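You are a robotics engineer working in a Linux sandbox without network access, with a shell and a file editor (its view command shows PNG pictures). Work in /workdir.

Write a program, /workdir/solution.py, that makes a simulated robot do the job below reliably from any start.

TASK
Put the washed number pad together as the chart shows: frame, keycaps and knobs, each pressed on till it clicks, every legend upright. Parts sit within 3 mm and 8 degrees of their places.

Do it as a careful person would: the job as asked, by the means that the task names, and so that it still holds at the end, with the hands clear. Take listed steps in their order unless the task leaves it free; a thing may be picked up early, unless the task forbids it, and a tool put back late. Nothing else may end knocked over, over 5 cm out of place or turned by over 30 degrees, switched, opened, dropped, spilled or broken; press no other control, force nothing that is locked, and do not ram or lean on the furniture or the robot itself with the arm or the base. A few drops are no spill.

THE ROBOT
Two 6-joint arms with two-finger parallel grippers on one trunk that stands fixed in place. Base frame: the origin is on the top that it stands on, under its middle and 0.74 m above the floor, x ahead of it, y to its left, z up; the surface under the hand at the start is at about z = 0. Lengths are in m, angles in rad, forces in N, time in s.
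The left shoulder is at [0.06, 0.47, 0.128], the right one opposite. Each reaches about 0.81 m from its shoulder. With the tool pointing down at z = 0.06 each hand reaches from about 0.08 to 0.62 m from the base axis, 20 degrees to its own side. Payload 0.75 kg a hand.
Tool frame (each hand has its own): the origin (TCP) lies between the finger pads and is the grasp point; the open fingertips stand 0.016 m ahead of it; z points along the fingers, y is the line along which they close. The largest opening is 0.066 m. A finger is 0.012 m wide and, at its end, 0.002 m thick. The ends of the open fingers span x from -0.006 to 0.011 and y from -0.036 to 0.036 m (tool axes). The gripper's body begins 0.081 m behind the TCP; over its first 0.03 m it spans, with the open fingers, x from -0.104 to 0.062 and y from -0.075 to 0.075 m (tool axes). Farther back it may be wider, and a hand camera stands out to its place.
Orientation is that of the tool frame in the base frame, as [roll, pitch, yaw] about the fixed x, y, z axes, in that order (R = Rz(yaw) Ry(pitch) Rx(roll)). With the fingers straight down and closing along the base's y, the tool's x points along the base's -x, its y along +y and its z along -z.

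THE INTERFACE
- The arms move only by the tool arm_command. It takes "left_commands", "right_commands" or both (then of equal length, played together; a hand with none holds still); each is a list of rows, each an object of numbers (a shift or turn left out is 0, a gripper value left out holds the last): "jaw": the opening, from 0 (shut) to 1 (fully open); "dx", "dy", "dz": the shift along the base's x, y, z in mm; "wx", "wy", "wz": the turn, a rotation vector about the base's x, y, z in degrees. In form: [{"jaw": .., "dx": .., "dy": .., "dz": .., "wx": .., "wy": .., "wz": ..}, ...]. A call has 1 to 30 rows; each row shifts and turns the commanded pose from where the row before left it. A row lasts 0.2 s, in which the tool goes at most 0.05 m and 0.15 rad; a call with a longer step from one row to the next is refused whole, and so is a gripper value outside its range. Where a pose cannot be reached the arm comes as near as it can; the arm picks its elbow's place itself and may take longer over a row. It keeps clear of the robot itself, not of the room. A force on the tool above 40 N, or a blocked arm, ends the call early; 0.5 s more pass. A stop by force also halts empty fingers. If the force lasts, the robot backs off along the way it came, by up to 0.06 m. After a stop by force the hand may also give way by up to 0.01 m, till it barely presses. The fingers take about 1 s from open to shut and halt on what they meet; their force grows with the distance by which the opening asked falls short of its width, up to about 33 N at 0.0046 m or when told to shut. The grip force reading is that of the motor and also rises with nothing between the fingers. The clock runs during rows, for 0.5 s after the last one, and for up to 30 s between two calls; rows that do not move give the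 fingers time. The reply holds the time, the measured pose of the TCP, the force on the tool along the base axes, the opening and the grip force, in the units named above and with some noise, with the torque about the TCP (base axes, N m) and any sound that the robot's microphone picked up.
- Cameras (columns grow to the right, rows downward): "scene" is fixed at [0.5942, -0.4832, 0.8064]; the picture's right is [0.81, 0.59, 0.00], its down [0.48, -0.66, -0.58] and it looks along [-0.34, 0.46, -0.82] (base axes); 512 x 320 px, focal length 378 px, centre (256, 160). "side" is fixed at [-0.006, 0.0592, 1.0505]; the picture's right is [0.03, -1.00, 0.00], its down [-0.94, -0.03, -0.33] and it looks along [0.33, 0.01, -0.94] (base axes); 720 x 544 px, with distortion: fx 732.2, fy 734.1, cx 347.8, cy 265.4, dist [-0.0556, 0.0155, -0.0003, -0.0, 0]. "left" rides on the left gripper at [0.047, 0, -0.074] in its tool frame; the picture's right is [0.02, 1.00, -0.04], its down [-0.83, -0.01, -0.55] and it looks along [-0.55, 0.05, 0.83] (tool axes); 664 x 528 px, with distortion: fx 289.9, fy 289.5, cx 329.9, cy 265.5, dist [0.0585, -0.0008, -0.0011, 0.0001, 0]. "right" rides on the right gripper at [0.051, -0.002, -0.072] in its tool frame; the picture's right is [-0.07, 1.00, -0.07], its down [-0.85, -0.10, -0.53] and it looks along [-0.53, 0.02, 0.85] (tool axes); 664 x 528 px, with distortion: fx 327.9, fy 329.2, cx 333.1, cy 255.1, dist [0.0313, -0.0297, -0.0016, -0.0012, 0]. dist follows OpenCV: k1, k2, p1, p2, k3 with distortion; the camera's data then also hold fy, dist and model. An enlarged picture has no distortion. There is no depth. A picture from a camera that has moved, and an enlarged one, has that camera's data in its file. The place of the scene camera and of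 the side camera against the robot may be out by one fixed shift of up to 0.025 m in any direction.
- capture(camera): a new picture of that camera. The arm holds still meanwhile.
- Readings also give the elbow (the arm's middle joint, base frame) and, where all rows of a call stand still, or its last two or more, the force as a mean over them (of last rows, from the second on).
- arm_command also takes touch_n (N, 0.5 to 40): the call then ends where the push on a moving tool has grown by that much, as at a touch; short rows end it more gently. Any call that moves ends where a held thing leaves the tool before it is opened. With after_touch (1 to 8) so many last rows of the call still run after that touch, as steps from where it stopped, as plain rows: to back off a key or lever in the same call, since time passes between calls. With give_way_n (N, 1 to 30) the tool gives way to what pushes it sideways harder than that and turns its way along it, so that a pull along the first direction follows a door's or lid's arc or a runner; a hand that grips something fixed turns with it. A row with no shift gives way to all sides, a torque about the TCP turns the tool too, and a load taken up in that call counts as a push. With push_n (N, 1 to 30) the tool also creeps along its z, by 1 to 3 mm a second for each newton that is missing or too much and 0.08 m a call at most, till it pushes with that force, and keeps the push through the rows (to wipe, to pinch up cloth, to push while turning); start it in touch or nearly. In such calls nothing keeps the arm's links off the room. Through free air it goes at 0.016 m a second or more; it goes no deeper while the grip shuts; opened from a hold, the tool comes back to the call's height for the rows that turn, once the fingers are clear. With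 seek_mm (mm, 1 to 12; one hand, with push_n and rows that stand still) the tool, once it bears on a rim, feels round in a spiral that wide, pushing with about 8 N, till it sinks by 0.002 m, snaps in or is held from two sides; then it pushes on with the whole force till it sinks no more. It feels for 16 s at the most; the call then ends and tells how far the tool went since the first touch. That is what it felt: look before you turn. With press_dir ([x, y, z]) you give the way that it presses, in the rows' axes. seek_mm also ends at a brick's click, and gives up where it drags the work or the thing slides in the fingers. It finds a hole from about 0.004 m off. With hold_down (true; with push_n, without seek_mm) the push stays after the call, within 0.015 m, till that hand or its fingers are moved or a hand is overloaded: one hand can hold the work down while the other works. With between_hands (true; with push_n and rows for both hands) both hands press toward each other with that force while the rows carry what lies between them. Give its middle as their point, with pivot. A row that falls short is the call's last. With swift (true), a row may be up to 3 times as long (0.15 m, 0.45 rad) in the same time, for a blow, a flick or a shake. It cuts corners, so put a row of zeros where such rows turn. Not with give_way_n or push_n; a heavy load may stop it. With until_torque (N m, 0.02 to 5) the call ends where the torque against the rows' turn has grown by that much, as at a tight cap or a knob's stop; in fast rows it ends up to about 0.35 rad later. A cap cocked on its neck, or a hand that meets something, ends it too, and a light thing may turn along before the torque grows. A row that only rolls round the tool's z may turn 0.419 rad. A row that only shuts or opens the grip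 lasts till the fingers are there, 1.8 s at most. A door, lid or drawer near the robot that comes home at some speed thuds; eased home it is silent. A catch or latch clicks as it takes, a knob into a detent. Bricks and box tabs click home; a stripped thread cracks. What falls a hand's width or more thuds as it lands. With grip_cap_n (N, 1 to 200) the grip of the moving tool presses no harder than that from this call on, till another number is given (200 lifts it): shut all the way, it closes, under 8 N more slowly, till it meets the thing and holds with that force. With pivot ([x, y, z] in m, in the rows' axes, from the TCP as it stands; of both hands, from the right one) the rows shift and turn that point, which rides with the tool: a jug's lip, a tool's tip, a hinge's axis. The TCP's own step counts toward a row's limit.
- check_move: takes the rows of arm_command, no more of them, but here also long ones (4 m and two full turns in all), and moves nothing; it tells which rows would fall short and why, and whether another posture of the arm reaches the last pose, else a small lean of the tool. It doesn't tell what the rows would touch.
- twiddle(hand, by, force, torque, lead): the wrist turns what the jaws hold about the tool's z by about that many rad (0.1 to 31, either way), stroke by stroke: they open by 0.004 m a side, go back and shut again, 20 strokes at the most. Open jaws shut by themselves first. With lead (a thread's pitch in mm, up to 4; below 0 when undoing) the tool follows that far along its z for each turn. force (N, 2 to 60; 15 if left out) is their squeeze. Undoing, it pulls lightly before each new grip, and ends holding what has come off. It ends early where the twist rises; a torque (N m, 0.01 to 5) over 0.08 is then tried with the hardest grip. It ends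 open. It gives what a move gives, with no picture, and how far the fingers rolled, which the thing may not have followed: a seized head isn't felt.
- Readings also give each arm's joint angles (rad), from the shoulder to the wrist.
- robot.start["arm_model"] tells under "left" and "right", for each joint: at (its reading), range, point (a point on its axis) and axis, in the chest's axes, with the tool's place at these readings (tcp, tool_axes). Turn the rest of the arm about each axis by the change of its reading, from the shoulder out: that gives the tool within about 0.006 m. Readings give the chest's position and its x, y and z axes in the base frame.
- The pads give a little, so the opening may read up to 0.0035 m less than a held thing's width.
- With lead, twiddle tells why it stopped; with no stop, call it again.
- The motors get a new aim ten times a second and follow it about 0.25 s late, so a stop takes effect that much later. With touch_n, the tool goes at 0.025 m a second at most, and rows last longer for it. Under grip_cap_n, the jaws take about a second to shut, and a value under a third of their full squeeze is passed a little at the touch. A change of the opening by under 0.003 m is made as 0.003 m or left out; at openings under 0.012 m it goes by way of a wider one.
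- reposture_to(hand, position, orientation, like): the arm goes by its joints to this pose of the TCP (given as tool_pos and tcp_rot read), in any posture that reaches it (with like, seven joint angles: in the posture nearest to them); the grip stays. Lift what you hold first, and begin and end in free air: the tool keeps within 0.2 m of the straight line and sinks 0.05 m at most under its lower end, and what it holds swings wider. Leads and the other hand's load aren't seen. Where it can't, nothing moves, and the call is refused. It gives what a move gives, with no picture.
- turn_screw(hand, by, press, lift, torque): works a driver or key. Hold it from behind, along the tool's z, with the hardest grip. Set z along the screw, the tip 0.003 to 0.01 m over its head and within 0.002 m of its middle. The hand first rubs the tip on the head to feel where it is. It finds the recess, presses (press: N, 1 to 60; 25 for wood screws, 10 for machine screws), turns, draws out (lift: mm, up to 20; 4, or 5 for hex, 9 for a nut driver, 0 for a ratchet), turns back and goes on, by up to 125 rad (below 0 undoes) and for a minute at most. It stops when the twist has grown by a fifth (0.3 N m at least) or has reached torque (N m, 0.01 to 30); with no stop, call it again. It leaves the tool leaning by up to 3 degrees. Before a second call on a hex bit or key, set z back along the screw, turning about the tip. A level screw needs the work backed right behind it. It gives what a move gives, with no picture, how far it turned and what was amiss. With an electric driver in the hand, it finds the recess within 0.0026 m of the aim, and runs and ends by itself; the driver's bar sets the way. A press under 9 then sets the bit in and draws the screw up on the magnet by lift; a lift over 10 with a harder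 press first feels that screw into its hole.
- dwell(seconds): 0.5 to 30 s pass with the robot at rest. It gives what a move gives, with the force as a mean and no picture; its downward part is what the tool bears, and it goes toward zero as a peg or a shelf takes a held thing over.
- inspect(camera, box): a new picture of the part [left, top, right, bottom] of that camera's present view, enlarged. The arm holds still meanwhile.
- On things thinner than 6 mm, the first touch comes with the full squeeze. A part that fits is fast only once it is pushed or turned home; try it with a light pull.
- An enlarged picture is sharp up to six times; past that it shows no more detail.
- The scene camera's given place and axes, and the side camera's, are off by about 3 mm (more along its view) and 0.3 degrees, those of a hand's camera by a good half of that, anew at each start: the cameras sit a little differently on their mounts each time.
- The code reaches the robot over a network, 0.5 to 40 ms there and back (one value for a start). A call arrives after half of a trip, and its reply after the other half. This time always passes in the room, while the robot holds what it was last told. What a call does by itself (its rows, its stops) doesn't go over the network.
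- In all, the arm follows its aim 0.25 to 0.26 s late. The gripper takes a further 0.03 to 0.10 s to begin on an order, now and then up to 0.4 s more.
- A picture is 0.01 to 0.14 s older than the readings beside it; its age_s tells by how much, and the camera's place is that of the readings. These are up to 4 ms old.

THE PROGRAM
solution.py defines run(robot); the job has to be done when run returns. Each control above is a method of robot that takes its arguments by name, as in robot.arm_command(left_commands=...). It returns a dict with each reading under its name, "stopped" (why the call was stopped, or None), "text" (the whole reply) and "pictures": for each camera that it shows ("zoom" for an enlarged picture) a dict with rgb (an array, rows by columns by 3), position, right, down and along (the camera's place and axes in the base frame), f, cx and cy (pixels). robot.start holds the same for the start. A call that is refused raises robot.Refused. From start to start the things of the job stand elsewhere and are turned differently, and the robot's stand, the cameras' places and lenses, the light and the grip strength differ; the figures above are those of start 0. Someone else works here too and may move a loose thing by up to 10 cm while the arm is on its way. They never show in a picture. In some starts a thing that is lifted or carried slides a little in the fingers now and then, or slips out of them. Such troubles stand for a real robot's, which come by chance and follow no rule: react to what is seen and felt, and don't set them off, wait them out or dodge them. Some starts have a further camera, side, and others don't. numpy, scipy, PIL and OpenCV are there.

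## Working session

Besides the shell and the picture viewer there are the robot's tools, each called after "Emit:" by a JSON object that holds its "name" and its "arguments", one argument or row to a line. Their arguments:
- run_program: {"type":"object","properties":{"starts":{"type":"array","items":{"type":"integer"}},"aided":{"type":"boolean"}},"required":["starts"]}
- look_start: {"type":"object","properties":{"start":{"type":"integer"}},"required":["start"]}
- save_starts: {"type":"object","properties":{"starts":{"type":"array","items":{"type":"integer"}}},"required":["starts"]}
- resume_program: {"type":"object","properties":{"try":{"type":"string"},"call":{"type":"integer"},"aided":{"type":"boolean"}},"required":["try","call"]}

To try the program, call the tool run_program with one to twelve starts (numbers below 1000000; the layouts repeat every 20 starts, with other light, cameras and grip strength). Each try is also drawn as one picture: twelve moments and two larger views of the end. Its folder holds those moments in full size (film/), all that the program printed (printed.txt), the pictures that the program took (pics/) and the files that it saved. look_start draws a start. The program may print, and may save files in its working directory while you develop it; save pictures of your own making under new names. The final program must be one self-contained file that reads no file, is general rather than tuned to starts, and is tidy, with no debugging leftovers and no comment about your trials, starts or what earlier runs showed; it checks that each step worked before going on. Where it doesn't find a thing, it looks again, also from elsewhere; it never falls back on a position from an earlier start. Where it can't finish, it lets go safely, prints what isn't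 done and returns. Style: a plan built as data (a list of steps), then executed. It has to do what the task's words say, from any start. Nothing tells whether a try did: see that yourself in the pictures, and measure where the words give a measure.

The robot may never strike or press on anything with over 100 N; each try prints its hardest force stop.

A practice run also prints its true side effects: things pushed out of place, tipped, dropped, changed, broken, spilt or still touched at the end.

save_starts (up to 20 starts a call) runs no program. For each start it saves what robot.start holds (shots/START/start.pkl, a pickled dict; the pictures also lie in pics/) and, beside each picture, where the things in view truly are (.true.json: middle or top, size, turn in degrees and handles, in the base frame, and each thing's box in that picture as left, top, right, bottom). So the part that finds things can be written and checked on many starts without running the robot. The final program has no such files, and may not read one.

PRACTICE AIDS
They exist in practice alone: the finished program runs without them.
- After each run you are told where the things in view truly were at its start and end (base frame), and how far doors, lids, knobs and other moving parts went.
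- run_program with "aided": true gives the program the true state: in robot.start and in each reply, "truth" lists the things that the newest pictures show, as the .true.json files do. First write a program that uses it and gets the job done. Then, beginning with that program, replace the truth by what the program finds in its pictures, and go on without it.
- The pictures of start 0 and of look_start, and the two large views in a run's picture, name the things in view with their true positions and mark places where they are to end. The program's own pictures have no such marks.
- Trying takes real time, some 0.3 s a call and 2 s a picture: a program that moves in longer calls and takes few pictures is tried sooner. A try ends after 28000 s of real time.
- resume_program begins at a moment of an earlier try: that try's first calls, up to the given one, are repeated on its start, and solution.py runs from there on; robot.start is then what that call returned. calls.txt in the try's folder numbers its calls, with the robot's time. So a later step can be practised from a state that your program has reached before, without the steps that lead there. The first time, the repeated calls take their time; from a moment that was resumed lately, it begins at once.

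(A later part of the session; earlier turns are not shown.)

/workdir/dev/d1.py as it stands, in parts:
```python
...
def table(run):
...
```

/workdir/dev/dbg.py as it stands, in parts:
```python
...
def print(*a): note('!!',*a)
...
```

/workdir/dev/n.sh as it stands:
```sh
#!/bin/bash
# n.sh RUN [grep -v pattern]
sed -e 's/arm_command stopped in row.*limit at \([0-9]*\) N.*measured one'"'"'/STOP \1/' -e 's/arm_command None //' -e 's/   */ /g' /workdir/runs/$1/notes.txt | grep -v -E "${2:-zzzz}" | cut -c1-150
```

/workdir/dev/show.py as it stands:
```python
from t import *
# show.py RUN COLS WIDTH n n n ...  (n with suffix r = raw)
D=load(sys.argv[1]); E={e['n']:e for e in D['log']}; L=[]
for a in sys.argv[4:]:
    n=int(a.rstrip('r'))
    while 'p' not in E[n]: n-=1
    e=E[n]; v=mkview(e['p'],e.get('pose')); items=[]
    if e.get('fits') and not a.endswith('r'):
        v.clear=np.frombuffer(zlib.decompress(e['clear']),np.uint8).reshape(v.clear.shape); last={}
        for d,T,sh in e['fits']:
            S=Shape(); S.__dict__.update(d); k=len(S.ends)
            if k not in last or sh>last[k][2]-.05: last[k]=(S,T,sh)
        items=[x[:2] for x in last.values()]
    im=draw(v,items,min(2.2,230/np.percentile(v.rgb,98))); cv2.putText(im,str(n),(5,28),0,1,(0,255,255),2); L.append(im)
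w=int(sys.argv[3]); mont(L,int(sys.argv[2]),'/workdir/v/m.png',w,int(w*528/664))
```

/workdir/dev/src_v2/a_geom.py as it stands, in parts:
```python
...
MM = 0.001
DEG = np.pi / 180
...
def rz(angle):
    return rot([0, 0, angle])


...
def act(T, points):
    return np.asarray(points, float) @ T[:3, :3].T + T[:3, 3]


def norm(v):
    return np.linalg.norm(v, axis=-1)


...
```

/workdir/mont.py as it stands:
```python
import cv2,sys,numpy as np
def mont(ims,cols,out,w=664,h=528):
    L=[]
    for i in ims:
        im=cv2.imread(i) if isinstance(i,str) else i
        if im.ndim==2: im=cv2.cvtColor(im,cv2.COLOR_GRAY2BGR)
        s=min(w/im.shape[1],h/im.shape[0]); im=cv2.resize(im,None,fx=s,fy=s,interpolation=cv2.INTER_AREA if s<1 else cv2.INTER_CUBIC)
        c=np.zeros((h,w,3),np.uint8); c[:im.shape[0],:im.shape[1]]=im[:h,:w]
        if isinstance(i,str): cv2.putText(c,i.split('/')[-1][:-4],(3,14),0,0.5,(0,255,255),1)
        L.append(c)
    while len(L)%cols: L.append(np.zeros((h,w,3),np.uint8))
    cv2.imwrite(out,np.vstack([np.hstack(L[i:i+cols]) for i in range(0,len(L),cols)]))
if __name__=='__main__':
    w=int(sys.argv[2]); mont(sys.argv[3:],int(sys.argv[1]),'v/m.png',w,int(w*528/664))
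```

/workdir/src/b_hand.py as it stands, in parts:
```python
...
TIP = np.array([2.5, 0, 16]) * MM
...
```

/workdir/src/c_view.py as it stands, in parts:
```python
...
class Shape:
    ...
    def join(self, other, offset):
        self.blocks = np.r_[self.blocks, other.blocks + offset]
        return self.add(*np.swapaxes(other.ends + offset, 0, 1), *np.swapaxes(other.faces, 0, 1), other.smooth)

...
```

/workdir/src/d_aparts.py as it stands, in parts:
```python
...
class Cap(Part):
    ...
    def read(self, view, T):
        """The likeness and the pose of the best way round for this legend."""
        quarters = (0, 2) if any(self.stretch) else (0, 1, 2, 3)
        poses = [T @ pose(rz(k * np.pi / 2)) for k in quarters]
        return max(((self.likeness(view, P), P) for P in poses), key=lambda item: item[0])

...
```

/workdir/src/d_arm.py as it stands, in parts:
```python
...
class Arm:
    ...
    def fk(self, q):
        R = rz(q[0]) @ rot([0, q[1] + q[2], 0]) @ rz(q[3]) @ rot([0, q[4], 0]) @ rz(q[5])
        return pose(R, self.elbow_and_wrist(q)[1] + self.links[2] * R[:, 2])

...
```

```bash
cd /workdir/dev && python3 show.py 015_start17 4 440 733 802 814 826 844 854 857 867 && bash n.sh 015_start10 check_move | awk -F'[][]' '$2>=708 && $2<=1045'
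```

```text
[708] pad True [-0.5 0.1 -0.5 -0.0 0.1 0.1] share 0.92
[708] on_seat True [0.1 0.2 7.3 0.0 -0.3 0.4]
[708] ===== 0 t 67.17
[815] choose left at [64.8 345.6 -3.6] pt [0.0 0.0 9.1] lean 45 cost 2.80 inf [100.0 280.0]
[818] see True [-4.3 -1.0 2.4 -0.3 -0.1 0.3] share 0.93
[822] settle [0.7 -0.4 -0.9] -> [-0.3 -0.0 0.8] [-0.2 -0.3 -0.2] 2
[823] gap 0.00 14.10
[830] bear 2 [0.4 0.3 1.0] F [3.2 -0.2 13.4]
[831] pressed [0.4 0.2 0.9] F [-2.2 -0.6 -0.1] drift [-0.0 0.1 0.2 -0.0 0.3 0.2]
[832] gap 17.60 18.00
[835] see True [0.4 -0.2 1.3 0.0 -0.1 -11.4] share 0.89
[835] choose left at [100.4 280.0 -2.3] pt [0.0 0.0 6.3] lean 0 cost 0.00 0.71 None
[838] see True [-2.9 0.2 -0.6 0.1 0.1 -0.1] share 0.95
[841] settle [-0.7 2.0 -1.7] -> [0.2 0.7 0.4] [0.5 0.0 -0.5] 1
[842] gap 0.00 32.30
[847] see True [0.1 0.0 0.9 0.1 -0.1 0.0] share 0.81
[848] pad True [-0.5 0.3 0.1 0.2 -0.1 0.3] share 0.86
[850] see True [-0.1 -2.5 -3.6 -0.1 0.0 0.2] share 0.75
[851] pad True [-0.1 0.5 0.0 0.1 0.1 0.1] share 0.89
[859] settle [0.3 -0.8 -1.8] -> [0.8 0.3 0.1] [-0.8 -0.7 0.6] 8
[861] bear 4 [-0.1 -0.7 -0.3] F [-21.2 -2.4 4.7]
[862] bear 9 [-0.2 -0.7 -0.3] F [1.5 -2.6 15.4]
[863] bear 14 [-0.2 -0.6 -0.3] F [16.9 -2.5 21.5]
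[864] bear 19 [-0.6 -0.6 -0.6] F [-9.6 -3.0 19.0]
[865] bear 24 [-1.0 -0.7 -0.7] F [20.8 -2.6 31.5]
[866] bear 29 [-1.0 -0.8 -0.6] F [-17.0 -2.4 22.8]
[867] pressed [-1.0 -1.3 -0.6] F [-5.8 -2.6 -3.2] drift [0.3 -0.1 -0.3 0.4 0.2 -0.1]
[868] gap 36.00 36.40
[871] see True [0.2 -0.2 -0.2 -0.1 0.1 0.8] share 0.79
[872] pad True [0.2 -0.5 -0.5 -0.1 -0.1 -0.1] share 0.82
[872] on_seat True [0.1 0.2 7.9 -0.0 0.2 0.9]
[875] pad True [-0.1 0.1 0.2 0.1 -0.0 -0.0] share 0.87
[877] settle [-0.7 0.9 -3.2] -> [-0.6 0.3 1.4] [-0.4 -0.2 0.0] 1
[879] bear 4 [2.1 0.4 2.3] F [-0.5 0.5 8.7]
[880] ['heard: snap']
[880] bear 9 [2.0 0.4 1.2] F [-0.2 1.3 14.5]
[881] pressed [2.0 0.2 1.2] F [-13.5 0.1 -3.7] drift [-0.0 0.2 -0.3 0.0 0.2 0.1]
[884] see True [0.4 -0.1 0.2 -0.0 0.1 0.9] share 0.81
[885] pad True [0.1 -0.2 0.2 -0.1 0.1 0.0] share 0.85
[885] on_seat True [0.2 0.1 6.6 0.0 -0.0 0.9]
[885] ===== Del t 74.20
[943] choose right at [69.2 -346.5 -3.6] pt [0.0 0.0 9.1] lean 45 cost 1.80 inf [180.0 0.0]
[946] see True [1.3 2.3 0.8 -0.4 0.0 -0.5] share 0.90
[948] settle [0.7 -0.2 -0.2] -> [0.7 -0.2 -0.2] [-0.1 -0.1 0.2] 0
[949] gap 0.00 13.90
[956] bear 2 [-0.5 -0.3 0.7] F [2.0 0.3 7.3]
[957] pressed [-0.2 -0.4 0.9] F [2.4 -0.6 -1.0] drift [-0.0 -0.1 0.4 0.5 -0.1 -0.6]
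[958] gap 17.40 16.80
[961] see True [-0.4 -0.7 1.3 -0.2 -0.1 0.3] share 0.81
[961] choose left at [180.8 -0.0 -2.3] pt [0.0 0.0 6.3] lean 0 cost 0.00 0.61 None
[966] see True [2.1 1.1 -1.0 -0.1 -0.2 1.3] share 0.83
[969] settle [0.8 0.4 -1.1] -> [-0.5 -0.3 -0.2] [0.1 0.2 -0.2] 1
[970] gap 0.00 14.60
[976] see True [0.1 0.8 2.2 0.1 -0.1 -0.1] share 0.81
[977] pad True [-0.4 0.4 0.3 -0.0 -0.2 0.0] share 0.89
[979] see True [0.0 -0.0 -0.1 -0.2 -0.1 0.1] share 0.82
[980] pad True [-0.3 0.2 0.1 0.1 0.3 -0.0] share 0.88
[982] settle [-0.4 1.3 -8.2] -> [0.4 0.2 1.0] [0.7 -0.2 0.0] 2
[984] bear 4 [0.0 -0.2 1.6] F [-4.8 -0.3 14.8]
[985] bear 9 [0.0 -0.1 1.6] F [6.8 0.7 22.2]
[986] pressed [0.2 -0.3 1.6] F [9.5 -0.9 4.7] drift [-0.1 0.6 0.4 -0.1 -0.2 -0.2]
[991] see True [0.0 -0.0 -0.0 0.1 -0.1 0.0] share 0.82
[992] pad True [-0.6 -0.9 -0.5 -0.0 -0.4 -0.7] share 0.87
[994] see True [-0.0 0.0 -0.0 -0.1 -0.0 -0.0] share 0.77
[995] pad True [-0.2 0.2 0.5 -0.1 0.5 0.1] share 0.89
[997] settle [0.6 -0.1 -3.0] -> [-0.1 0.5 -0.5] [1.0 -0.1 -0.1] 2
[999] bear 4 [-1.1 -1.2 2.6] F [15.6 -0.5 15.3]
[1000] bear 9 [-1.0 -1.1 2.7] F [-8.1 -0.9 14.8]
[1001] pressed [-1.0 -1.4 3.0] F [-12.5 -1.3 -4.8] drift [-0.1 0.1 0.3 -0.0 0.3 -0.0]
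[1006] see True [-0.1 0.0 -0.0 -0.0 0.0 -0.2] share 0.71
[1007] pad True [0.1 -0.3 -0.5 0.0 -0.5 -0.1] share 0.87
[1009] see True [0.1 -0.0 0.0 -0.2 -0.1 0.2] share 0.84
[1010] pad True [0.1 0.3 0.2 0.1 0.4 -0.0] share 0.90
[1012] settle [-0.2 0.5 -7.0] -> [-0.3 0.2 0.4] [0.8 0.2 -0.2] 2
[1014] bear 4 [0.5 0.3 1.9] F [-21.2 -0.4 7.3]
[1015] bear 9 [0.6 0.4 1.9] F [-17.1 -1.0 13.3]
[1016] pressed [0.5 -0.0 1.8] F [-4.4 -0.0 3.1] drift [0.1 0.1 0.3 -0.1 -0.2 0.3]
[1021] see True [0.0 -0.0 -0.1 0.0 0.0 -0.0] share 0.84
[1022] pad True [0.0 -0.2 -0.0 -0.2 -0.3 0.1] share 0.92
[1024] see True [-0.0 0.0 0.1 -0.2 -0.1 0.0] share 0.72
[1025] pad True [-0.2 0.5 0.5 0.1 0.3 0.1] share 0.91
[1030] settle [-1.3 1.3 -4.6] -> [-0.2 0.5 0.5] [0.3 -0.2 -0.4] 5
[1032] bear 4 [-0.4 -0.4 1.7] F [-16.8 0.1 4.6]
[1033] bear 9 [-0.4 -0.4 1.5] F [14.2 -0.0 16.1]
[1034] pressed [-0.5 -0.7 1.4] F [20.8 0.9 3.0] drift [-0.1 -0.2 0.4 -0.1 0.4 -0.0]
[1035] gap 18.00 15.00
[1038] see True [-2.9 -1.9 14.2 -4.6 1.2 -0.9] share 0.50
[1039] pad False [0.0 0.0 0.0 0.0 0.0 0.0] share 0.56
[1039] on_seat False [-3.0 -2.0 22.4 -4.6 1.2 -0.9]
[1039] !! Del sits askew
[1039] choose left at [262.1 -48.8 39.6] pt [0.0 0.0 6.3] lean 0 cost 2.29 0.61 None
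[1042] see False [0.0 0.0 0.0 0.0 0.0 0.0] share 0.37
[1042] !! Del isn't where it was
```

View /workdir/v/m.png

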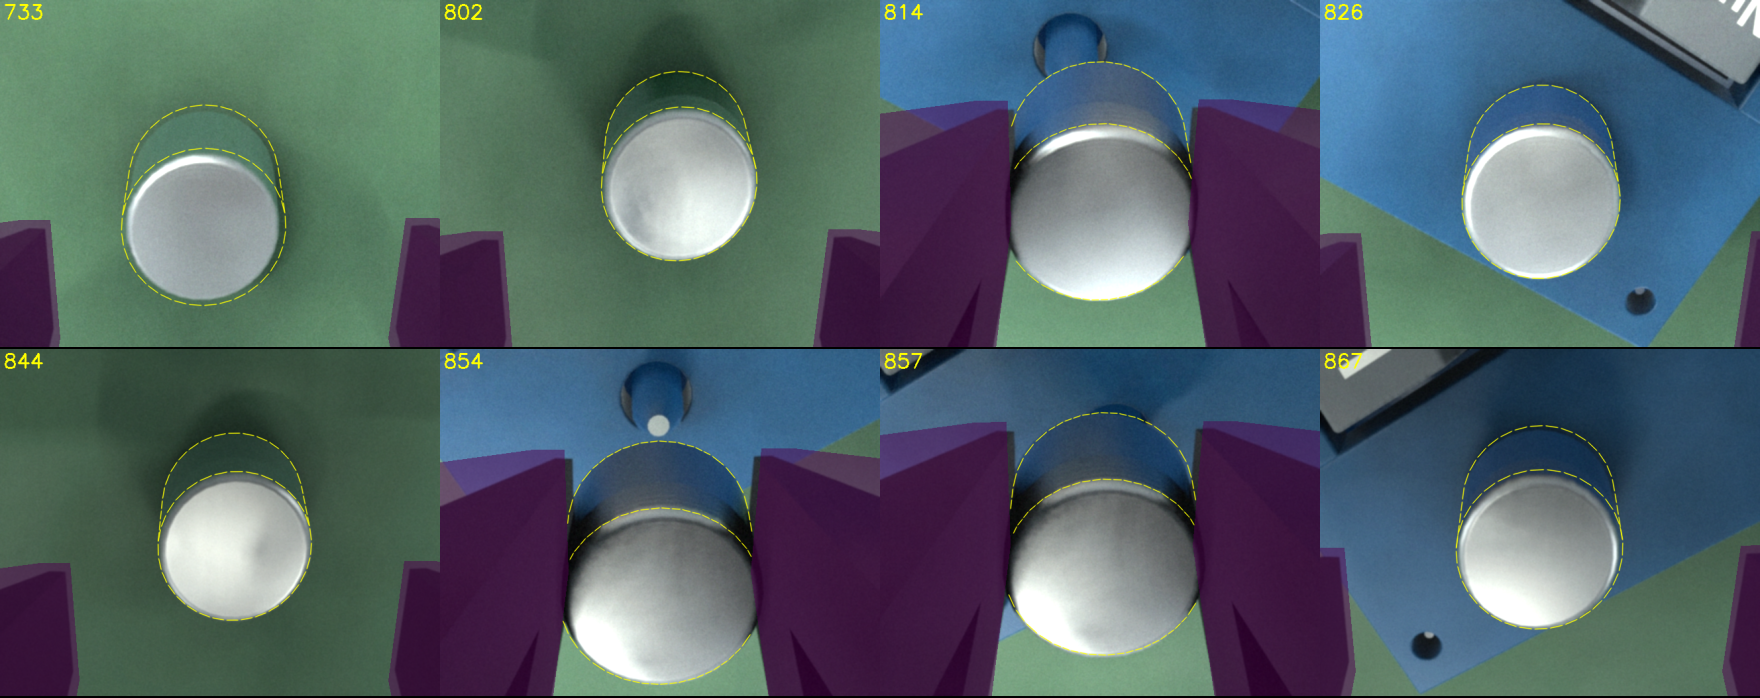

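```bash
cd /workdir/dev && python3 show.py 015_start10 4 440 966 976 977 980 1024 1038 1039 1042
```

```text
(no output)
```

View /workdir/v/m.png

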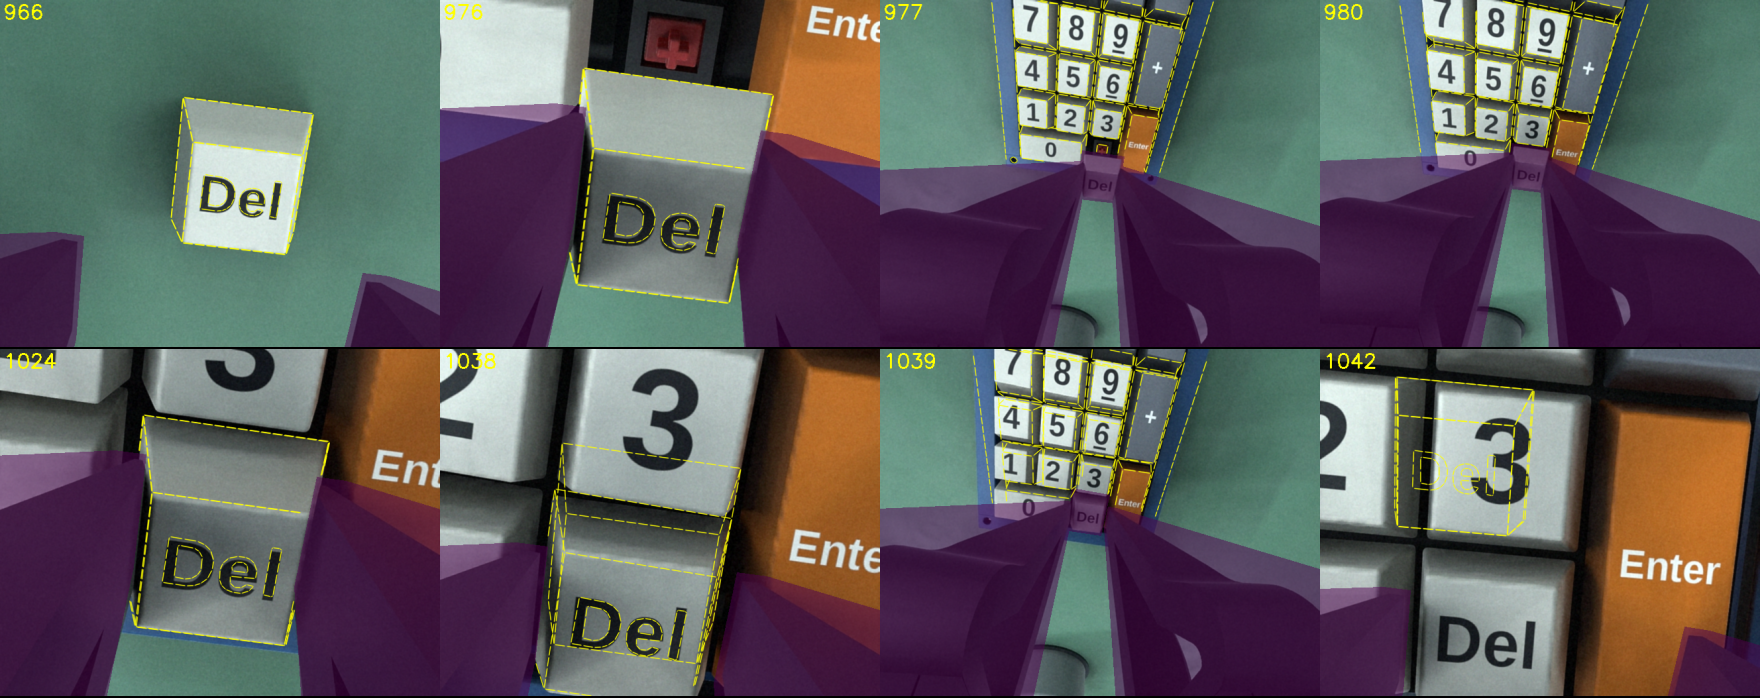

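```bash
cd /workdir/dev && cat > s1.py <<'E'
import sys,re,numpy as np
# per-part summary
for run in sys.argv[1:]:
    print(run)
    txt=open(f'/workdir/runs/{run}/notes.txt').read().split('=====')[1:]
    for t in txt:
        name=t.split(' t ')[0].strip()
        L=t.split('\n')
        vec=lambda l:np.array(re.findall(r'\[([-0-9. ]+)\]',l)[1].split(),float)
        pads=[vec(l) for l in L if ' pad True' in l]; d=np.sum(pads,0) if pads else np.zeros(6)
        ch=[l.split()[2][0]+l.split('lean')[1].split()[0]+('' if l.endswith('None') else 'R') for l in L if 'choose' in l]
        gaps=[l.split()[-2:] for l in L if '  gap' in l]
        inh=[]; 
        for i,l in enumerate(L):
            if '  gap 0.00' in l:
                s=[m for m in L[i:] if ' see True' in m]
                if s: inh.append(vec(s[0]))
        snap=[L[i+1].split()[1:3]+['%.1f'%vec(L[i+1])[2]] for i,l in enumerate(L) if 'snap' in l and ('bear' in L[i+1] or 'pressed' in L[i+1])]
        ns=[int(m) for m in re.findall(r'^\[(\d+)\]',t,re.M)]
        print('%-6s'%name[:6],'n%3d'%(ns[-1]-ns[0] if ns else 0),' '.join(ch),'pad %.1f %.1f %.1f'%tuple(d[[0,1,5]]),'inh',' '.join('%.1f'%v[2] for v in inh),'gap',' '.join('%.1f'%(float(b)-float(a)) for a,b in gaps),'P%d'%t.count('pressed'),' '.join(' '.join(s[1:]) for s in snap),'STOP'*t.count('stopped in'),'|'.join(l.split('!!')[1] for l in L if '!!' in l))
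E
python3 s1.py 015_start10 015_start17; bash n.sh 015_start10 check_move | awk -F'[][]' '$2>=115 && $2<=216'
```

```text
015_start10
frame  n 51 l0 pad 1.0 0.6 0.0 inh 0.5 gap 7.8 -0.3 P2 9 -0.9  
Num    n 47 r0 pad 1.0 0.6 -0.2 inh 2.1 gap 14.5 0.4 P2 9 -0.3  
/      n 30 r0 pad -0.9 -1.0 -0.1 inh 1.1 gap 14.5 -0.1 P1 29 -1.2  
x      n 28 l-10 pad -0.3 1.0 0.1 inh 1.3 gap 14.5 0.4 P1 14 -1.9  
-      n 30 r0 pad -0.3 0.4 0.0 inh 2.6 gap 15.0 0.5 P1 14 -1.8  
7      n 24 r0 pad 0.8 1.5 0.1 inh 0.2 gap 14.1 0.4 P1 4 -0.4  
8      n 25 r0 pad -0.9 -0.6 0.1 inh 0.3 gap 13.9 -0.5 P1 9 -0.6  
9      n 28 r0 pad 0.5 0.1 -1.1 inh 0.4 gap 14.1 0.4 P1 9 -1.1  
+      n 97 l0R r0 pad 0.5 0.0 -0.4 inh -0.8 1.1 gap 14.3 0.6 32.5 0.4 P2 19 -1.8  
4      n 26 r0 pad 2.1 6.5 -0.6 inh 0.8 gap 14.3 0.1 P1 14 -0.7  
5      n 30 r0 pad -1.5 -2.4 -0.3 inh 0.9 gap 14.3 0.6 P1 19 -0.7  
6      n 29 l10 pad 0.4 1.1 1.0 inh 1.5 gap 13.9 -2.2 P1 9 -3.6  
1      n 27 r0 pad 1.8 -0.4 -0.1 inh 0.4 gap 14.1 -0.4 P1 9 -0.7  
2      n 30 l0 pad -1.2 -0.4 0.1 inh -0.1 gap 13.9 -0.1 P1 19 -2.3  
3      n 49 l0 pad -4.6 -1.6 -2.6 inh 0.4 gap 14.3 0.1 P2 24 0.4  
Enter  n 30 r0 pad 0.5 0.0 -0.1 inh 0.6 gap 14.3 -1.3 P1 19 -0.8  
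0      n174 l45R l0 pad -0.4 0.2 0.3 inh 1.3 0.9 gap 14.1 0.4 32.3 0.4 P3 9 1.2  
Del    n346 r45R l0 l0 pad -1.5 0.2 -0.5 inh 1.3 2.2 gap 13.9 -0.6 14.6 -3.0 P5    Del sits askew| Del isn't where it was| Del isn't to be seen
015_start17
frame  n 53 l0 pad 0.2 -0.3 -0.1 inh -0.6 gap 7.8 -0.3 P2 19 -2.0  
Num    n 32 l0 pad -0.5 -0.4 0.1 inh 0.2 gap 14.0 -0.3 P1 14 -1.4  
/      n 30 r0 pad 0.5 1.5 -0.2 inh 1.5 gap 14.3 0.6 P1 14 -1.6  
x      n 27 r0 pad -7.2 2.5 4.6 inh 0.8 gap 14.0 0.0 P1 9 -1.3  
-      n 33 l0 pad -2.1 -1.1 0.0 inh -0.7 gap 13.8 0.5 P1 14 -4.8  
7      n 30 r0 pad -0.2 1.4 -0.1 inh 0.0 gap 13.8 0.5 P1 19 -3.0  
8      n 29 r0 pad -0.7 0.7 -0.4 inh 1.0 gap 13.8 -0.3 P1 19 -0.8  
9      n 29 l0 pad 0.5 -0.4 -0.1 inh 0.5 gap 13.8 -0.3 P1 14 -0.9  
+      n 34 r0 pad -1.7 0.9 0.0 inh 0.3 gap 31.9 0.5 P1 14 -0.7  
4      n 27 r0 pad 0.0 1.1 -0.2 inh -0.1 gap 13.8 0.8 P1 19 -1.0  
5      n 26 r0 pad -1.3 0.4 -0.2 inh -0.3 gap 13.5 0.0 P1 9 -0.9  
6      n 45 l0 pad 0.5 -0.8 0.3 inh 1.0 gap 13.8 -1.4 P2 14 -0.0  
1      n 62 l-18 pad -3.0 -0.8 -0.5 inh 0.8 gap 14.0 -0.3 P3 4 0.1  
2      n 27 r0 pad -2.7 0.6 -1.0 inh 0.9 gap 14.3 -0.2 P1 9 -0.9  
3      n 29 l10 pad -0.8 -0.9 -0.2 inh 1.2 gap 13.8 -0.3 P1 9 -1.1  
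Enter  n 32 r0 pad -1.5 0.7 0.6 inh -0.5 gap 13.8 0.0 P1 19 -1.0  
0      n 30 r-10 pad 0.7 0.6 0.1 inh 0.7 gap 13.8 -0.3 P1 9 -0.6  
Del    n 33 r0 pad -1.3 -0.2 0.1 inh 1.1 gap 13.8 -1.9 P1 24 -0.1  
left k n111 r0 r0 pad 1.6 -0.6 -0.1 inh -1.7 gap 15.4 -0.3 P2 14 -2.9   left knob isn't where it was
right  n412 r0 pad -0.9 0.0 -0.1 inh 1.0 gap 15.9 -0.6 P1    right knob isn't to be seen on its seat| right knob isn't to be seen| right knob isn't to be seen
[115] cal [-0.3 -0.1 -0.3 -0.5 -1.4 1.8 -0.9 -0.0 0.0 1.1 0.2 -0.8] [3.9 -2.0 4.3] -0.18 -0.79 n 12 rms [1.2 1.3 1.2 1.2 1.7 0.4]
[115] stock missing [] s 0.96
[115] ===== frame t 31.69
[115] choose left at [330.0 106.0 -3.6] pt [-42.4 24.1 1.5] lean 0 cost 0.00 1.03 None
[121] see True [-2.8 0.2 2.7 0.0 0.0 0.9] share 0.99
[126] settle [-1.6 0.5 -1.1] -> [0.5 0.3 -0.0] [0.1 -0.1 -0.2] 3
[127] gap 0.00 7.80
[133] see True [-0.0 0.4 0.5 0.0 0.1 0.1] share 0.94
[134] pad True [1.0 0.6 0.7 -0.0 0.1 0.2] share 1.00
[136] see True [-0.1 0.0 0.1 -0.0 0.1 -0.0] share 0.98
[137] pad True [0.2 0.1 -0.1 0.0 -0.1 0.1] share 1.00
[140] settle [0.1 1.0 -4.9] -> [-0.1 0.0 0.2] [-0.5 -0.3 0.4] 3
[142] see True [-0.1 0.0 0.0 0.0 0.1 0.0] share 0.90
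[143] pad True [-0.3 0.1 0.8 -0.2 0.1 -0.1] share 0.91
[145] settle [0.5 -1.3 -0.2] -> [0.4 -0.2 -0.0] [-0.0 0.4 -0.6] 2
[147] bear 2 [0.9 1.2 0.6] F [5.2 1.2 6.1]
[148] pressed [1.0 1.0 0.6] F [-4.2 0.1 0.2] drift [0.0 0.0 -0.2 0.1 -0.1 0.2]
[149] gap 12.20 11.90
[152] see True [0.3 0.8 0.1 0.1 0.1 -0.2] share 0.93
[153] pad True [0.1 -0.3 -1.4 -0.2 0.1 -0.1] share 0.93
[153] on_seat True [0.2 1.2 3.7 0.3 0.0 -0.1]
[156] pad True [-0.4 0.7 1.6 0.6 0.7 0.0] share 0.94
[158] settle [-1.7 1.5 -3.4] -> [-0.9 -0.1 0.5] [-0.4 -0.2 0.1] 1
[160] bear 4 [0.0 0.1 -0.2] F [-18.6 0.5 9.3]
[161] ['heard: snap']
[161] bear 9 [-0.2 0.4 -0.9] F [-0.1 -0.0 17.1]
[162] pressed [-0.1 0.1 -1.0] F [11.9 -0.1 9.0] drift [-0.1 0.6 0.4 0.0 -0.1 -0.2]
[165] see True [-0.1 -0.0 0.4 0.0 -0.1 -0.1] share 0.84
[166] pad True [0.4 -0.6 -1.0 -0.4 -0.6 -0.1] share 0.94
[166] on_seat True [-0.4 0.5 1.9 0.4 0.5 -0.0]
[166] ===== Num t 34.64
[169] choose right at [172.3 -323.9 -3.6] pt [0.0 0.0 6.3] lean 0 cost 0.07 0.72 None
[172] see True [-1.1 3.0 -0.1 -0.3 -0.1 -0.6] share 0.90
[175] settle [-1.3 -1.6 -1.8] -> [0.5 0.8 0.6] [-0.1 -0.2 0.1] 1
[176] gap 0.00 14.50
[181] see True [-0.4 0.2 2.1 -0.0 -0.3 1.1] share 0.52
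[182] pad True [1.2 0.4 0.8 -0.0 0.1 -0.2] share 0.94
[184] see True [0.5 -0.0 0.7 -0.0 -0.4 -0.9] share 0.68
[185] pad True [0.1 -0.1 0.1 0.0 -0.0 -0.1] share 0.93
[187] settle [1.1 1.4 -4.9] -> [0.1 0.4 0.6] [1.2 -0.7 0.5] 2
[189] bear 4 [-0.6 -0.1 2.7] F [-6.8 -0.3 11.1]
[190] bear 9 [-0.7 -0.1 2.5] F [-15.6 -0.8 13.4]
[191] pressed [-0.7 -0.2 3.0] F [-11.6 -1.0 -2.7] drift [0.2 -0.2 -0.0 -0.1 -0.2 0.2]
[196] see True [-0.1 0.0 -0.2 0.0 -0.2 -0.0] share 0.58
[197] pad True [0.4 -0.3 0.1 0.0 0.0 0.0] share 0.94
[199] see True [-0.0 -0.0 -0.2 -0.2 -0.3 0.2] share 0.68
[200] pad True [0.1 0.1 0.1 -0.1 -0.2 0.0] share 0.92
[207] settle [2.0 0.7 -1.2] -> [-0.1 -0.4 0.1] [1.2 -1.3 -0.2] 7
[209] bear 4 [0.5 -0.1 2.0] F [3.9 1.0 13.0]
[210] ['heard: snap']
[210] bear 9 [0.1 0.3 -0.3] F [-13.4 0.9 9.9]
[211] pressed [0.1 0.3 -0.2] F [1.6 0.8 1.9] drift [-0.0 -0.2 -0.3 -0.2 -0.4 0.0]
[212] gap 18.00 18.40
[215] see True [-0.7 0.2 -0.4 -0.3 -0.0 -0.3] share 0.80
[216] pad True [-0.8 0.5 -0.3 0.1 0.2 0.1] share 0.93
[216] on_seat True [0.1 -0.3 6.5 -0.3 -0.2 -0.3]
[216] ===== / t 38.39
[216] choose right at [339.6 -400.5 -3.6] pt [0.0 0.0 6.3] lean 0 cost 0.00 0.50 None
```

```bash
cd /workdir/dev && bash n.sh 015_start17 check_move | awk -F'[][]' '($2>=243 && $2<=257) || ($2>=594 && $2<=606)'; bash n.sh 015_start10 check_move | awk -F'[][]' '($2>=495 && $2<=507)'; cat t.py | head -40; cat d1.py
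```

```text
[243] pad True [-0.2 -0.8 -0.3 0.0 0.2 0.2] share 0.89
[245] see True [0.1 -0.1 0.3 0.1 0.0 0.3] share 0.52
[246] pad True [-0.1 -0.3 0.0 -0.1 0.0 -0.0] share 0.93
[248] settle [-0.3 -1.1 -5.0] -> [0.3 -0.5 0.1] [-0.1 -0.0 -0.6] 2
[250] bear 4 [0.1 0.1 -0.3] F [13.7 0.1 15.4]
[251] ['heard: snap']
[251] bear 9 [-0.1 0.3 -1.3] F [10.0 1.1 14.7]
[252] pressed [-0.0 0.2 -1.4] F [11.8 0.5 4.4] drift [-0.0 0.1 0.3 0.0 0.1 -0.3]
[253] gap 17.50 17.50
[256] see True [-9.9 3.9 -0.3 -0.2 -0.4 4.6] share 0.71
[257] pad True [-6.9 3.6 -1.2 0.2 0.1 4.4] share 0.87
[257] on_seat True [-0.3 -0.2 7.5 -0.4 -0.4 0.2]
[257] ===== - t 35.94
[257] choose left at [247.4 -3.3 -8.2] pt [0.0 0.0 6.2] lean 0 cost 0.00 0.71 None
[595] see True [-0.1 0.1 0.2 0.1 0.1 -0.4] share 0.50
[596] pad True [-0.3 0.0 -0.3 -0.1 0.0 -0.0] share 0.87
[597] settle [-1.1 -1.6 -4.5] -> [-0.4 -0.2 -0.7] [0.2 -0.7 0.4] 1
[599] bear 4 [0.2 0.7 0.2] F [7.2 0.6 9.0]
[600] ['heard: snap']
[600] bear 9 [0.4 0.7 -0.9] F [-9.5 0.6 11.0]
[601] pressed [0.4 0.6 -1.1] F [18.5 -0.6 3.3] drift [0.1 -0.1 0.4 -0.3 -0.3 0.4]
[602] gap 17.50 17.30
[605] see True [-3.1 0.5 -0.5 -0.1 -0.1 -1.6] share 0.69
[606] pad True [-3.0 0.3 -0.3 0.1 0.1 -1.1] share 0.90
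[606] on_seat True [0.2 0.0 6.4 -0.1 -0.2 -0.5]
[606] ===== 3 t 56.34
[606] choose left at [389.3 371.6 -8.2] pt [0.0 0.0 6.9] lean 10 cost 0.40 1.93 None
[495] see True [0.1 0.0 0.1 0.0 -0.1 0.1] share 0.89
[496] pad True [0.1 0.1 0.4 -0.1 -0.2 -0.1] share 0.93
[497] settle [-2.1 -1.4 -8.7] -> [0.4 0.2 -0.1] [-0.5 0.4 0.0] 1
[499] bear 4 [0.1 0.1 0.3] F [-0.7 -0.4 12.4]
[500] bear 9 [0.1 0.0 0.3] F [10.3 0.0 18.8]
[501] ['heard: snap']
[501] bear 14 [-0.2 -0.1 -0.7] F [10.1 -1.0 20.2]
[502] pressed [-0.1 -0.2 -0.6] F [15.3 -0.5 4.0] drift [0.0 -0.1 0.3 0.1 -0.3 -0.4]
[503] gap 17.80 17.90
[506] see True [0.9 5.7 -0.1 -0.1 0.0 -0.0] share 0.80
[507] pad True [0.7 5.4 -0.2 0.1 0.2 -0.6] share 0.90
[507] on_seat True [0.2 0.0 6.8 -0.2 -0.1 0.6]
[507] ===== 5 t 53.87
[507] choose right at [228.9 28.4 -3.6] pt [0.0 0.0 6.3] lean 0 cost 0.00 0.67 None
import sys,glob,pickle,time,json,os
sys.path.insert(0,'/workdir')
from mont import mont
for f in sorted(glob.glob('/workdir/src/[a-y]*_*.py')): exec(compile(open(f).read(),f,'exec'))
np.set_printoptions(precision=3,suppress=True,linewidth=200)
def load(run):
    run=glob.glob(f'/workdir/runs/{run}')[0]
    D=pickle.load(open(f'{run}/log.pkl','rb'))
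    fs=sorted([f for f in glob.glob(f'{run}/pics/*.png') if '/000_' not in f],key=lambda f:int(f.split('/')[-1].split('_')[0])); it=iter(fs)
    for e in D['log']:
        for c,p in e['pic'].items():
            p['file']=next(it,None); e['p']=p
    return D
def campose(p): return pose(Rotation.from_matrix(np.array([p['right'],p['down'],p['along']]).T).as_matrix(),p['position'])
def mkview(p,C=None): return View(dict(p,rgb=cv2.imread(p['file'])[:,:,::-1]),campose(p) if C is None else C)
def draw(view,items,gain=1.3):
    im=np.clip(view.rgb[:,:,::-1]*gain,0,255).astype(np.uint8).copy(); im[view.clear==0]=im[view.clear==0]//2+np.array([40,0,40],np.uint8)
    for shape,T in items:
        for a,b in view.project(act(T,view.pieces(shape,T,18))): cv2.line(im,tuple((a*16).astype(int)),tuple((b*16).astype(int)),(0,255,255),1,cv2.LINE_AA,4)
    return im
def measure(data,fn,p,free,reaches=(5,3,2,2),tilt=0.05):
    """data: list of [views,T]; bundle-adjusts shape parameters (mm)."""
    p=dict(p)
    for reach in reaches:
        S=fn(**p); dS=[(fn(**dict(p,**{k:p[k]+1e-3})).ends-S.ends)/1e-3 for k in free]; H=np.eye(len(free))*1e-2; g=np.zeros(len(free)); allr=[]
        for d in data:
            d[1],sh=fit(d[0],S,d[1],np.array([.005,.005,.005,tilt,tilt,.1]),(reach,)); T=d[1]; Js=[];rs=[];ws=[]
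            for v in d[0]:
                cut=v.pieces(S,T,18)
                if not len(cut): continue
                P=cut.mean(1); A=S.ends[:,0]; Dd=S.ends[:,1]-A
                u=np.clip(((P[:,None]-A)*Dd).sum(2)/(Dd**2).sum(1),0,1); i=norm(A+u[...,None]*Dd-P[:,None]).argmin(1); u=u[np.arange(len(P)),i][:,None]
                at,n,st=v.edges_near(v.project(act(T,cut)),reach); f=lambda T,P:((v.project(act(T,P))-at)*n).sum(1); r=f(T,P)
                Js.append(np.array([(f(nudged(T,e),P)-r)/1e-6 for e in np.eye(6)*1e-6]+[(f(T,P+1e-2*(q[i,0]*(1-u)+q[i,1]*u))-r)/1e-2 for q in dS]).T); rs.append(r); ws.append(np.minimum(st/.4,1)**2/(1+(r/(.4*reach))**2))
            if not Js: continue
            J=np.vstack(Js); r=np.concatenate(rs); w=np.concatenate(ws); A=J.T*w@J; b=J.T*w@r; A[:6,:6]+=np.diag(1/np.array([.05,.05,.05,tilt,tilt,.1])**2)
            X=np.linalg.solve(A[:6,:6],A[:6,6:]); H+=A[6:,6:]-A[6:,:6]@X; g+=b[6:]-X.T@b[:6]; allr.append(r)
        for k,x in zip(free,-np.linalg.solve(H,g)): p[k]+=x
    print({k:round(float(p[k]),2) for k in free},np.median(abs(np.concatenate(allr))).round(2))
    return p
from t import *
class R: pass
def arms(run):
    D=load(run); r=R(); r.start=dict(D['start']); n=int(run.split('start')[1])%20
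    r.start['pictures']=pickle.load(open(f'/workdir/shots/{n}/start.pkl','rb'))['pictures']
    return D,{a:Arm(r,a) for a in('left','right')}
def table(run):
    D,A=arms(run); out={a:[] for a in A}
    for e in D['log']:
        for a,arm in A.items():
            if e['name']=='reposture_to' and e['args']['hand']==a:
                arm.aim=pose(Rotation.from_euler('xyz',e['args']['orientation']).as_matrix(),e['args']['position']); arm.reading=e['read']
            if e['name']=='arm_command' and a+'_commands' in e['args']:
                q0=arm.joints(); Q=[arm.ik(arm.aim)]
                for r in e['args'][a+'_commands']:
                    arm.aim=pose(rot(np.array([r['wx'],r['wy'],r['wz']])*DEG)@arm.aim[:3,:3],arm.aim[:3,3]+np.array([r['dx'],r['dy'],r['dz']])*MM); Q.append(arm.ik(arm.aim))
                arm.reading=e['read']
                if e['read']['stopped']: arm.aim=arm.read_pose(); continue
                out[a].append(dict(n=e['n'],q=arm.joints(),dq=arm.joints()-q0,lag=arm.lag(),Q=np.array(Q),F=arm.read('wrist_force'),p=arm.read('tool_pos'),tag=e['tag'],arm=arm))
    return out
if __name__=='__main__':
    T=table(sys.argv[1])
    np.set_printoptions(precision=2,formatter={'float':lambda v:'%6.2f'%v})
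    for r in T[sys.argv[2]]:
        if int(sys.argv[3])<=r['n']<=int(sys.argv[4]): print('%4d'%r['n'],'%2d'%len(r['Q']),np.round(r['q'][1:3]/DEG).astype(int),'dq',r['dq'][:5]/DEG,'lag',r['lag']/DEG,'Fz %.0f'%r['F'][2],'z %.0f'%(r['p'][2]/MM))
```

```bash
cd /workdir/dev && cat > s2.py <<'E'
from d1 import *
import re
for run in sys.argv[1:]:
    T=table(run); R_={r['n']:r for a in T for r in T[a]}
    L=open(f'/workdir/runs/{run}/notes.txt').read().split('\n')
    for i,l in enumerate(L):
        if '  gap' in l and 'gap 0.00' not in l:
            n=int(l[1:l.index(']')]); r=R_[n]; arm=r['arm']; ax=rz(r['q'][0])
            tip=lambda k:act(arm.fk(R_[k]['q']),TIP)@ax/MM
            pad=[m for m in L[i:i+4] if ' pad T' in m]
            f=lambda v:' '.join('%5.1f'%x for x in v)
            print('%4d %-5s'%(n,r['tag'][:5]),arm.name[0],'r%3d'%(norm((r['p']-arm.shoulder)[:2])/MM),'yaw%4d'%(r['q'][5]/DEG),'ease',f(tip(n-1)-tip(n-2)),'open',f(tip(n)-tip(n-1)),'up',f(tip(n+1)-tip(n)),'pad',f(np.array(re.findall(r'\[([-0-9. ]+)\]',pad[0])[1].split(),float)[[0,1,5]]) if pad else '')
E
python3 s2.py 015_start10 015_start17
```

```text
 149 frame l r539 yaw 119 ease   0.1  -0.2  -0.0 open  -0.2   0.6   0.0 up   2.0  -0.3  11.8 pad   0.1  -0.3  -0.1
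 212 Num   r r525 yaw -27 ease   0.0   0.0   0.1 open   2.1   1.0  -0.1 up   2.0  -3.3  20.0 pad  -0.8   0.5   0.1
 242 /     r r507 yaw  60 ease   0.4   0.1   1.0 open  -0.4  -0.5   0.8 up   0.6   0.0  13.7 pad  -0.6  -0.3  -0.1
 270 x     l r591 yaw  30 ease   0.1  -0.4  -0.2 open   0.7  -0.4   0.3 up  -1.1  -0.2  11.1 pad   0.6   0.2  -0.0
 300 -     r r472 yaw 149 ease   0.1   0.1   0.3 open   0.3   0.7  -0.1 up   1.2  -1.4  15.2 pad  -0.6   0.8   0.4
 324 7     r r517 yaw -26 ease   0.0  -0.3  -0.5 open   0.6   1.4   0.2 up  -0.9  -1.4  12.7 pad  -0.5   0.5  -0.0
 349 8     r r500 yaw  61 ease   0.1   0.1   0.2 open  -0.1  -0.5  -0.2 up  -0.2   0.6  14.9 pad  -1.1   0.3   0.1
 377 9     r r481 yaw 150 ease   0.1  -0.0   0.1 open   0.7   0.7   0.2 up   0.4  -1.1  16.5 pad   0.7   0.1  -1.1
 443 +     l r495 yaw-107 ease   0.1  -0.2  -0.1 open  -1.0   0.0   0.1 up   0.1  -0.6  11.2 pad 
 477 +     r r459 yaw 151 ease   0.0   0.0   1.3 open   0.4   0.9  -0.1 up   0.8  -1.5  15.7 pad  -0.0   0.2  -0.4
 503 4     r r507 yaw -23 ease   0.0  -0.0   0.1 open  -0.5   1.6  -0.1 up  -1.8   0.4   5.4 pad   0.7   5.4  -0.6
 533 5     r r490 yaw-114 ease   0.1  -0.0   0.5 open   0.2  -0.3   0.3 up  -3.9   0.4   5.5 pad  -1.1  -2.6  -0.3
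 562 6     l r575 yaw 112 ease   0.1  -0.6   0.6 open   0.2  -0.4   0.3 up   0.1   0.3  10.1 pad   1.4   0.2   0.6
 592 1     r r500 yaw -22 ease   0.0  -0.0   0.0 open  -0.1   1.2   0.0 up  -0.4  -1.5  13.3 pad   0.0  -0.2   0.2
 625 2     l r550 yaw-153 ease   0.1  -0.4  -0.1 open  -0.8  -1.4   0.1 up  -0.0   0.9  12.0 pad  -0.3  -0.4  -0.1
 674 3     l r567 yaw 115 ease   0.2  -0.5  -0.2 open  -1.4  -0.1  -0.2 up  -0.2  -0.0  12.7 pad  -4.1  -2.2  -2.6
 704 Enter r r447 yaw-110 ease   0.1  -0.0  -0.0 open  -0.6  -0.2   0.5 up   2.6   0.6  14.1 pad  -0.5   0.1   0.1
 832 0     l r192 yaw  23 ease   0.0  -0.1  -0.1 open  -0.2   0.1  -0.0 up  -0.1  -0.4  13.0 pad 
 868 0     l r530 yaw 117 ease  -0.0  -0.6  -0.0 open   0.2  -0.1   0.6 up   0.7   4.0  13.3 pad   0.2  -0.5  -0.1
 958 Del   r r474 yaw  65 ease   0.3  -0.1   0.1 open   0.4  -1.0  -0.6 up  -1.6   1.2  13.4 pad 
1035 Del   l r552 yaw 115 ease  -0.0  -0.3  -0.1 open   0.1  -0.1   0.4 up  -4.5  -0.4   3.9 pad 
 148 frame l r531 yaw -49 ease   0.1  -0.1  -0.0 open  -0.1   0.9   0.0 up   1.0  -0.3  12.6 pad  -0.0   0.5   0.1
 196 Num   l r577 yaw 126 ease   0.0  -0.1   0.2 open   0.4   0.9  -0.2 up   0.5  -1.4  16.5 pad  -0.4   0.2   0.1
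 226 /     r r517 yaw 159 ease  -0.0  -0.1   0.0 open   0.6  -0.8   1.5 up  -0.2   3.0  11.3 pad  -0.3  -0.2   0.0
 253 x     r r534 yaw-108 ease   0.1  -0.1  -0.1 open   0.1   0.7   0.2 up  -2.7  -0.3   3.9 pad  -6.9   3.6   4.4
 286 -     l r539 yaw-146 ease   0.0  -0.1   0.5 open  -0.1  -0.1  -0.0 up   1.1  -0.2  13.5 pad  -1.3  -0.9   0.1
 319 7     r r502 yaw  62 ease   0.1  -0.0   0.4 open  -0.6   0.1   0.1 up   1.0  -0.5  13.4 pad  -0.3  -0.0  -0.1
 348 8     r r514 yaw 154 ease   0.0  -0.0  -0.1 open   0.2  -1.0   0.0 up  -0.9   0.3  10.5 pad  -1.8   1.2  -0.5
 380 9     l r568 yaw  33 ease   0.1  -0.2  -0.0 open  -0.0   1.2   0.8 up  -0.8  -1.5   9.6 pad   0.6   0.5   0.0
 414 +     r r552 yaw -23 ease   0.0   0.0  -0.1 open  -0.0  -0.7  -0.2 up   1.0  -0.1  18.4 pad  -0.1   0.7  -0.2
 441 4     r r506 yaw 151 ease   0.1  -0.1  -0.1 open   0.7  -1.5  -0.1 up  -0.7   1.8  12.9 pad  -0.7   0.2  -0.3
 468 5     r r524 yaw  62 ease  -0.1   0.0  -0.0 open   0.8   1.0  -0.1 up  -0.5  -1.2  12.0 pad  -0.5   0.1  -0.2
 513 6     l r578 yaw -54 ease   0.0  -0.1   0.2 open   0.4  -0.1   1.8 up   0.8   0.3  10.7 pad   0.1  -0.1   0.2
 561 1     l r616 yaw  41 ease  -0.0  -0.2   0.3 open   0.9   1.2   0.4 up   3.5  -2.4  15.4 pad  -1.8  -0.8  -0.6
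 602 2     r r531 yaw  63 ease   0.0  -0.0  -0.1 open   0.2   0.3   0.2 up  -2.5  -0.6   8.4 pad  -3.0   0.3  -1.1
 631 3     l r590 yaw-136 ease   0.1  -0.2   3.2 open   1.1   0.4   0.6 up  -2.0  -0.7   9.1 pad  -0.4   0.1  -0.1
 663 Enter r r562 yaw  64 ease   0.1  -0.1  -0.1 open  -0.5   0.2   0.1 up  -1.0  -0.8   8.5 pad  -1.6  -0.2   0.5
 693 0     r r529 yaw 153 ease  -0.1   0.0   1.5 open  -0.0  -0.5   1.6 up  -0.8   1.5  10.1 pad   0.6   0.5   0.1
 726 Del   r r550 yaw  61 ease   0.1   0.0  -0.1 open  -0.2   0.2   1.0 up   1.7   1.0  13.5 pad   0.0  -0.6  -0.1
 823 left  r r476 yaw-140 ease  -0.0  -0.0   0.1 open   0.4  -0.4   0.0 up  -0.1  -0.1  13.2 pad   0.0   0.4  -0.1
 864 right r r514 yaw -78 ease   0.0   0.1  -0.0 open  -0.1   0.8   0.1 up  -0.3  -1.0  11.8 pad 
```

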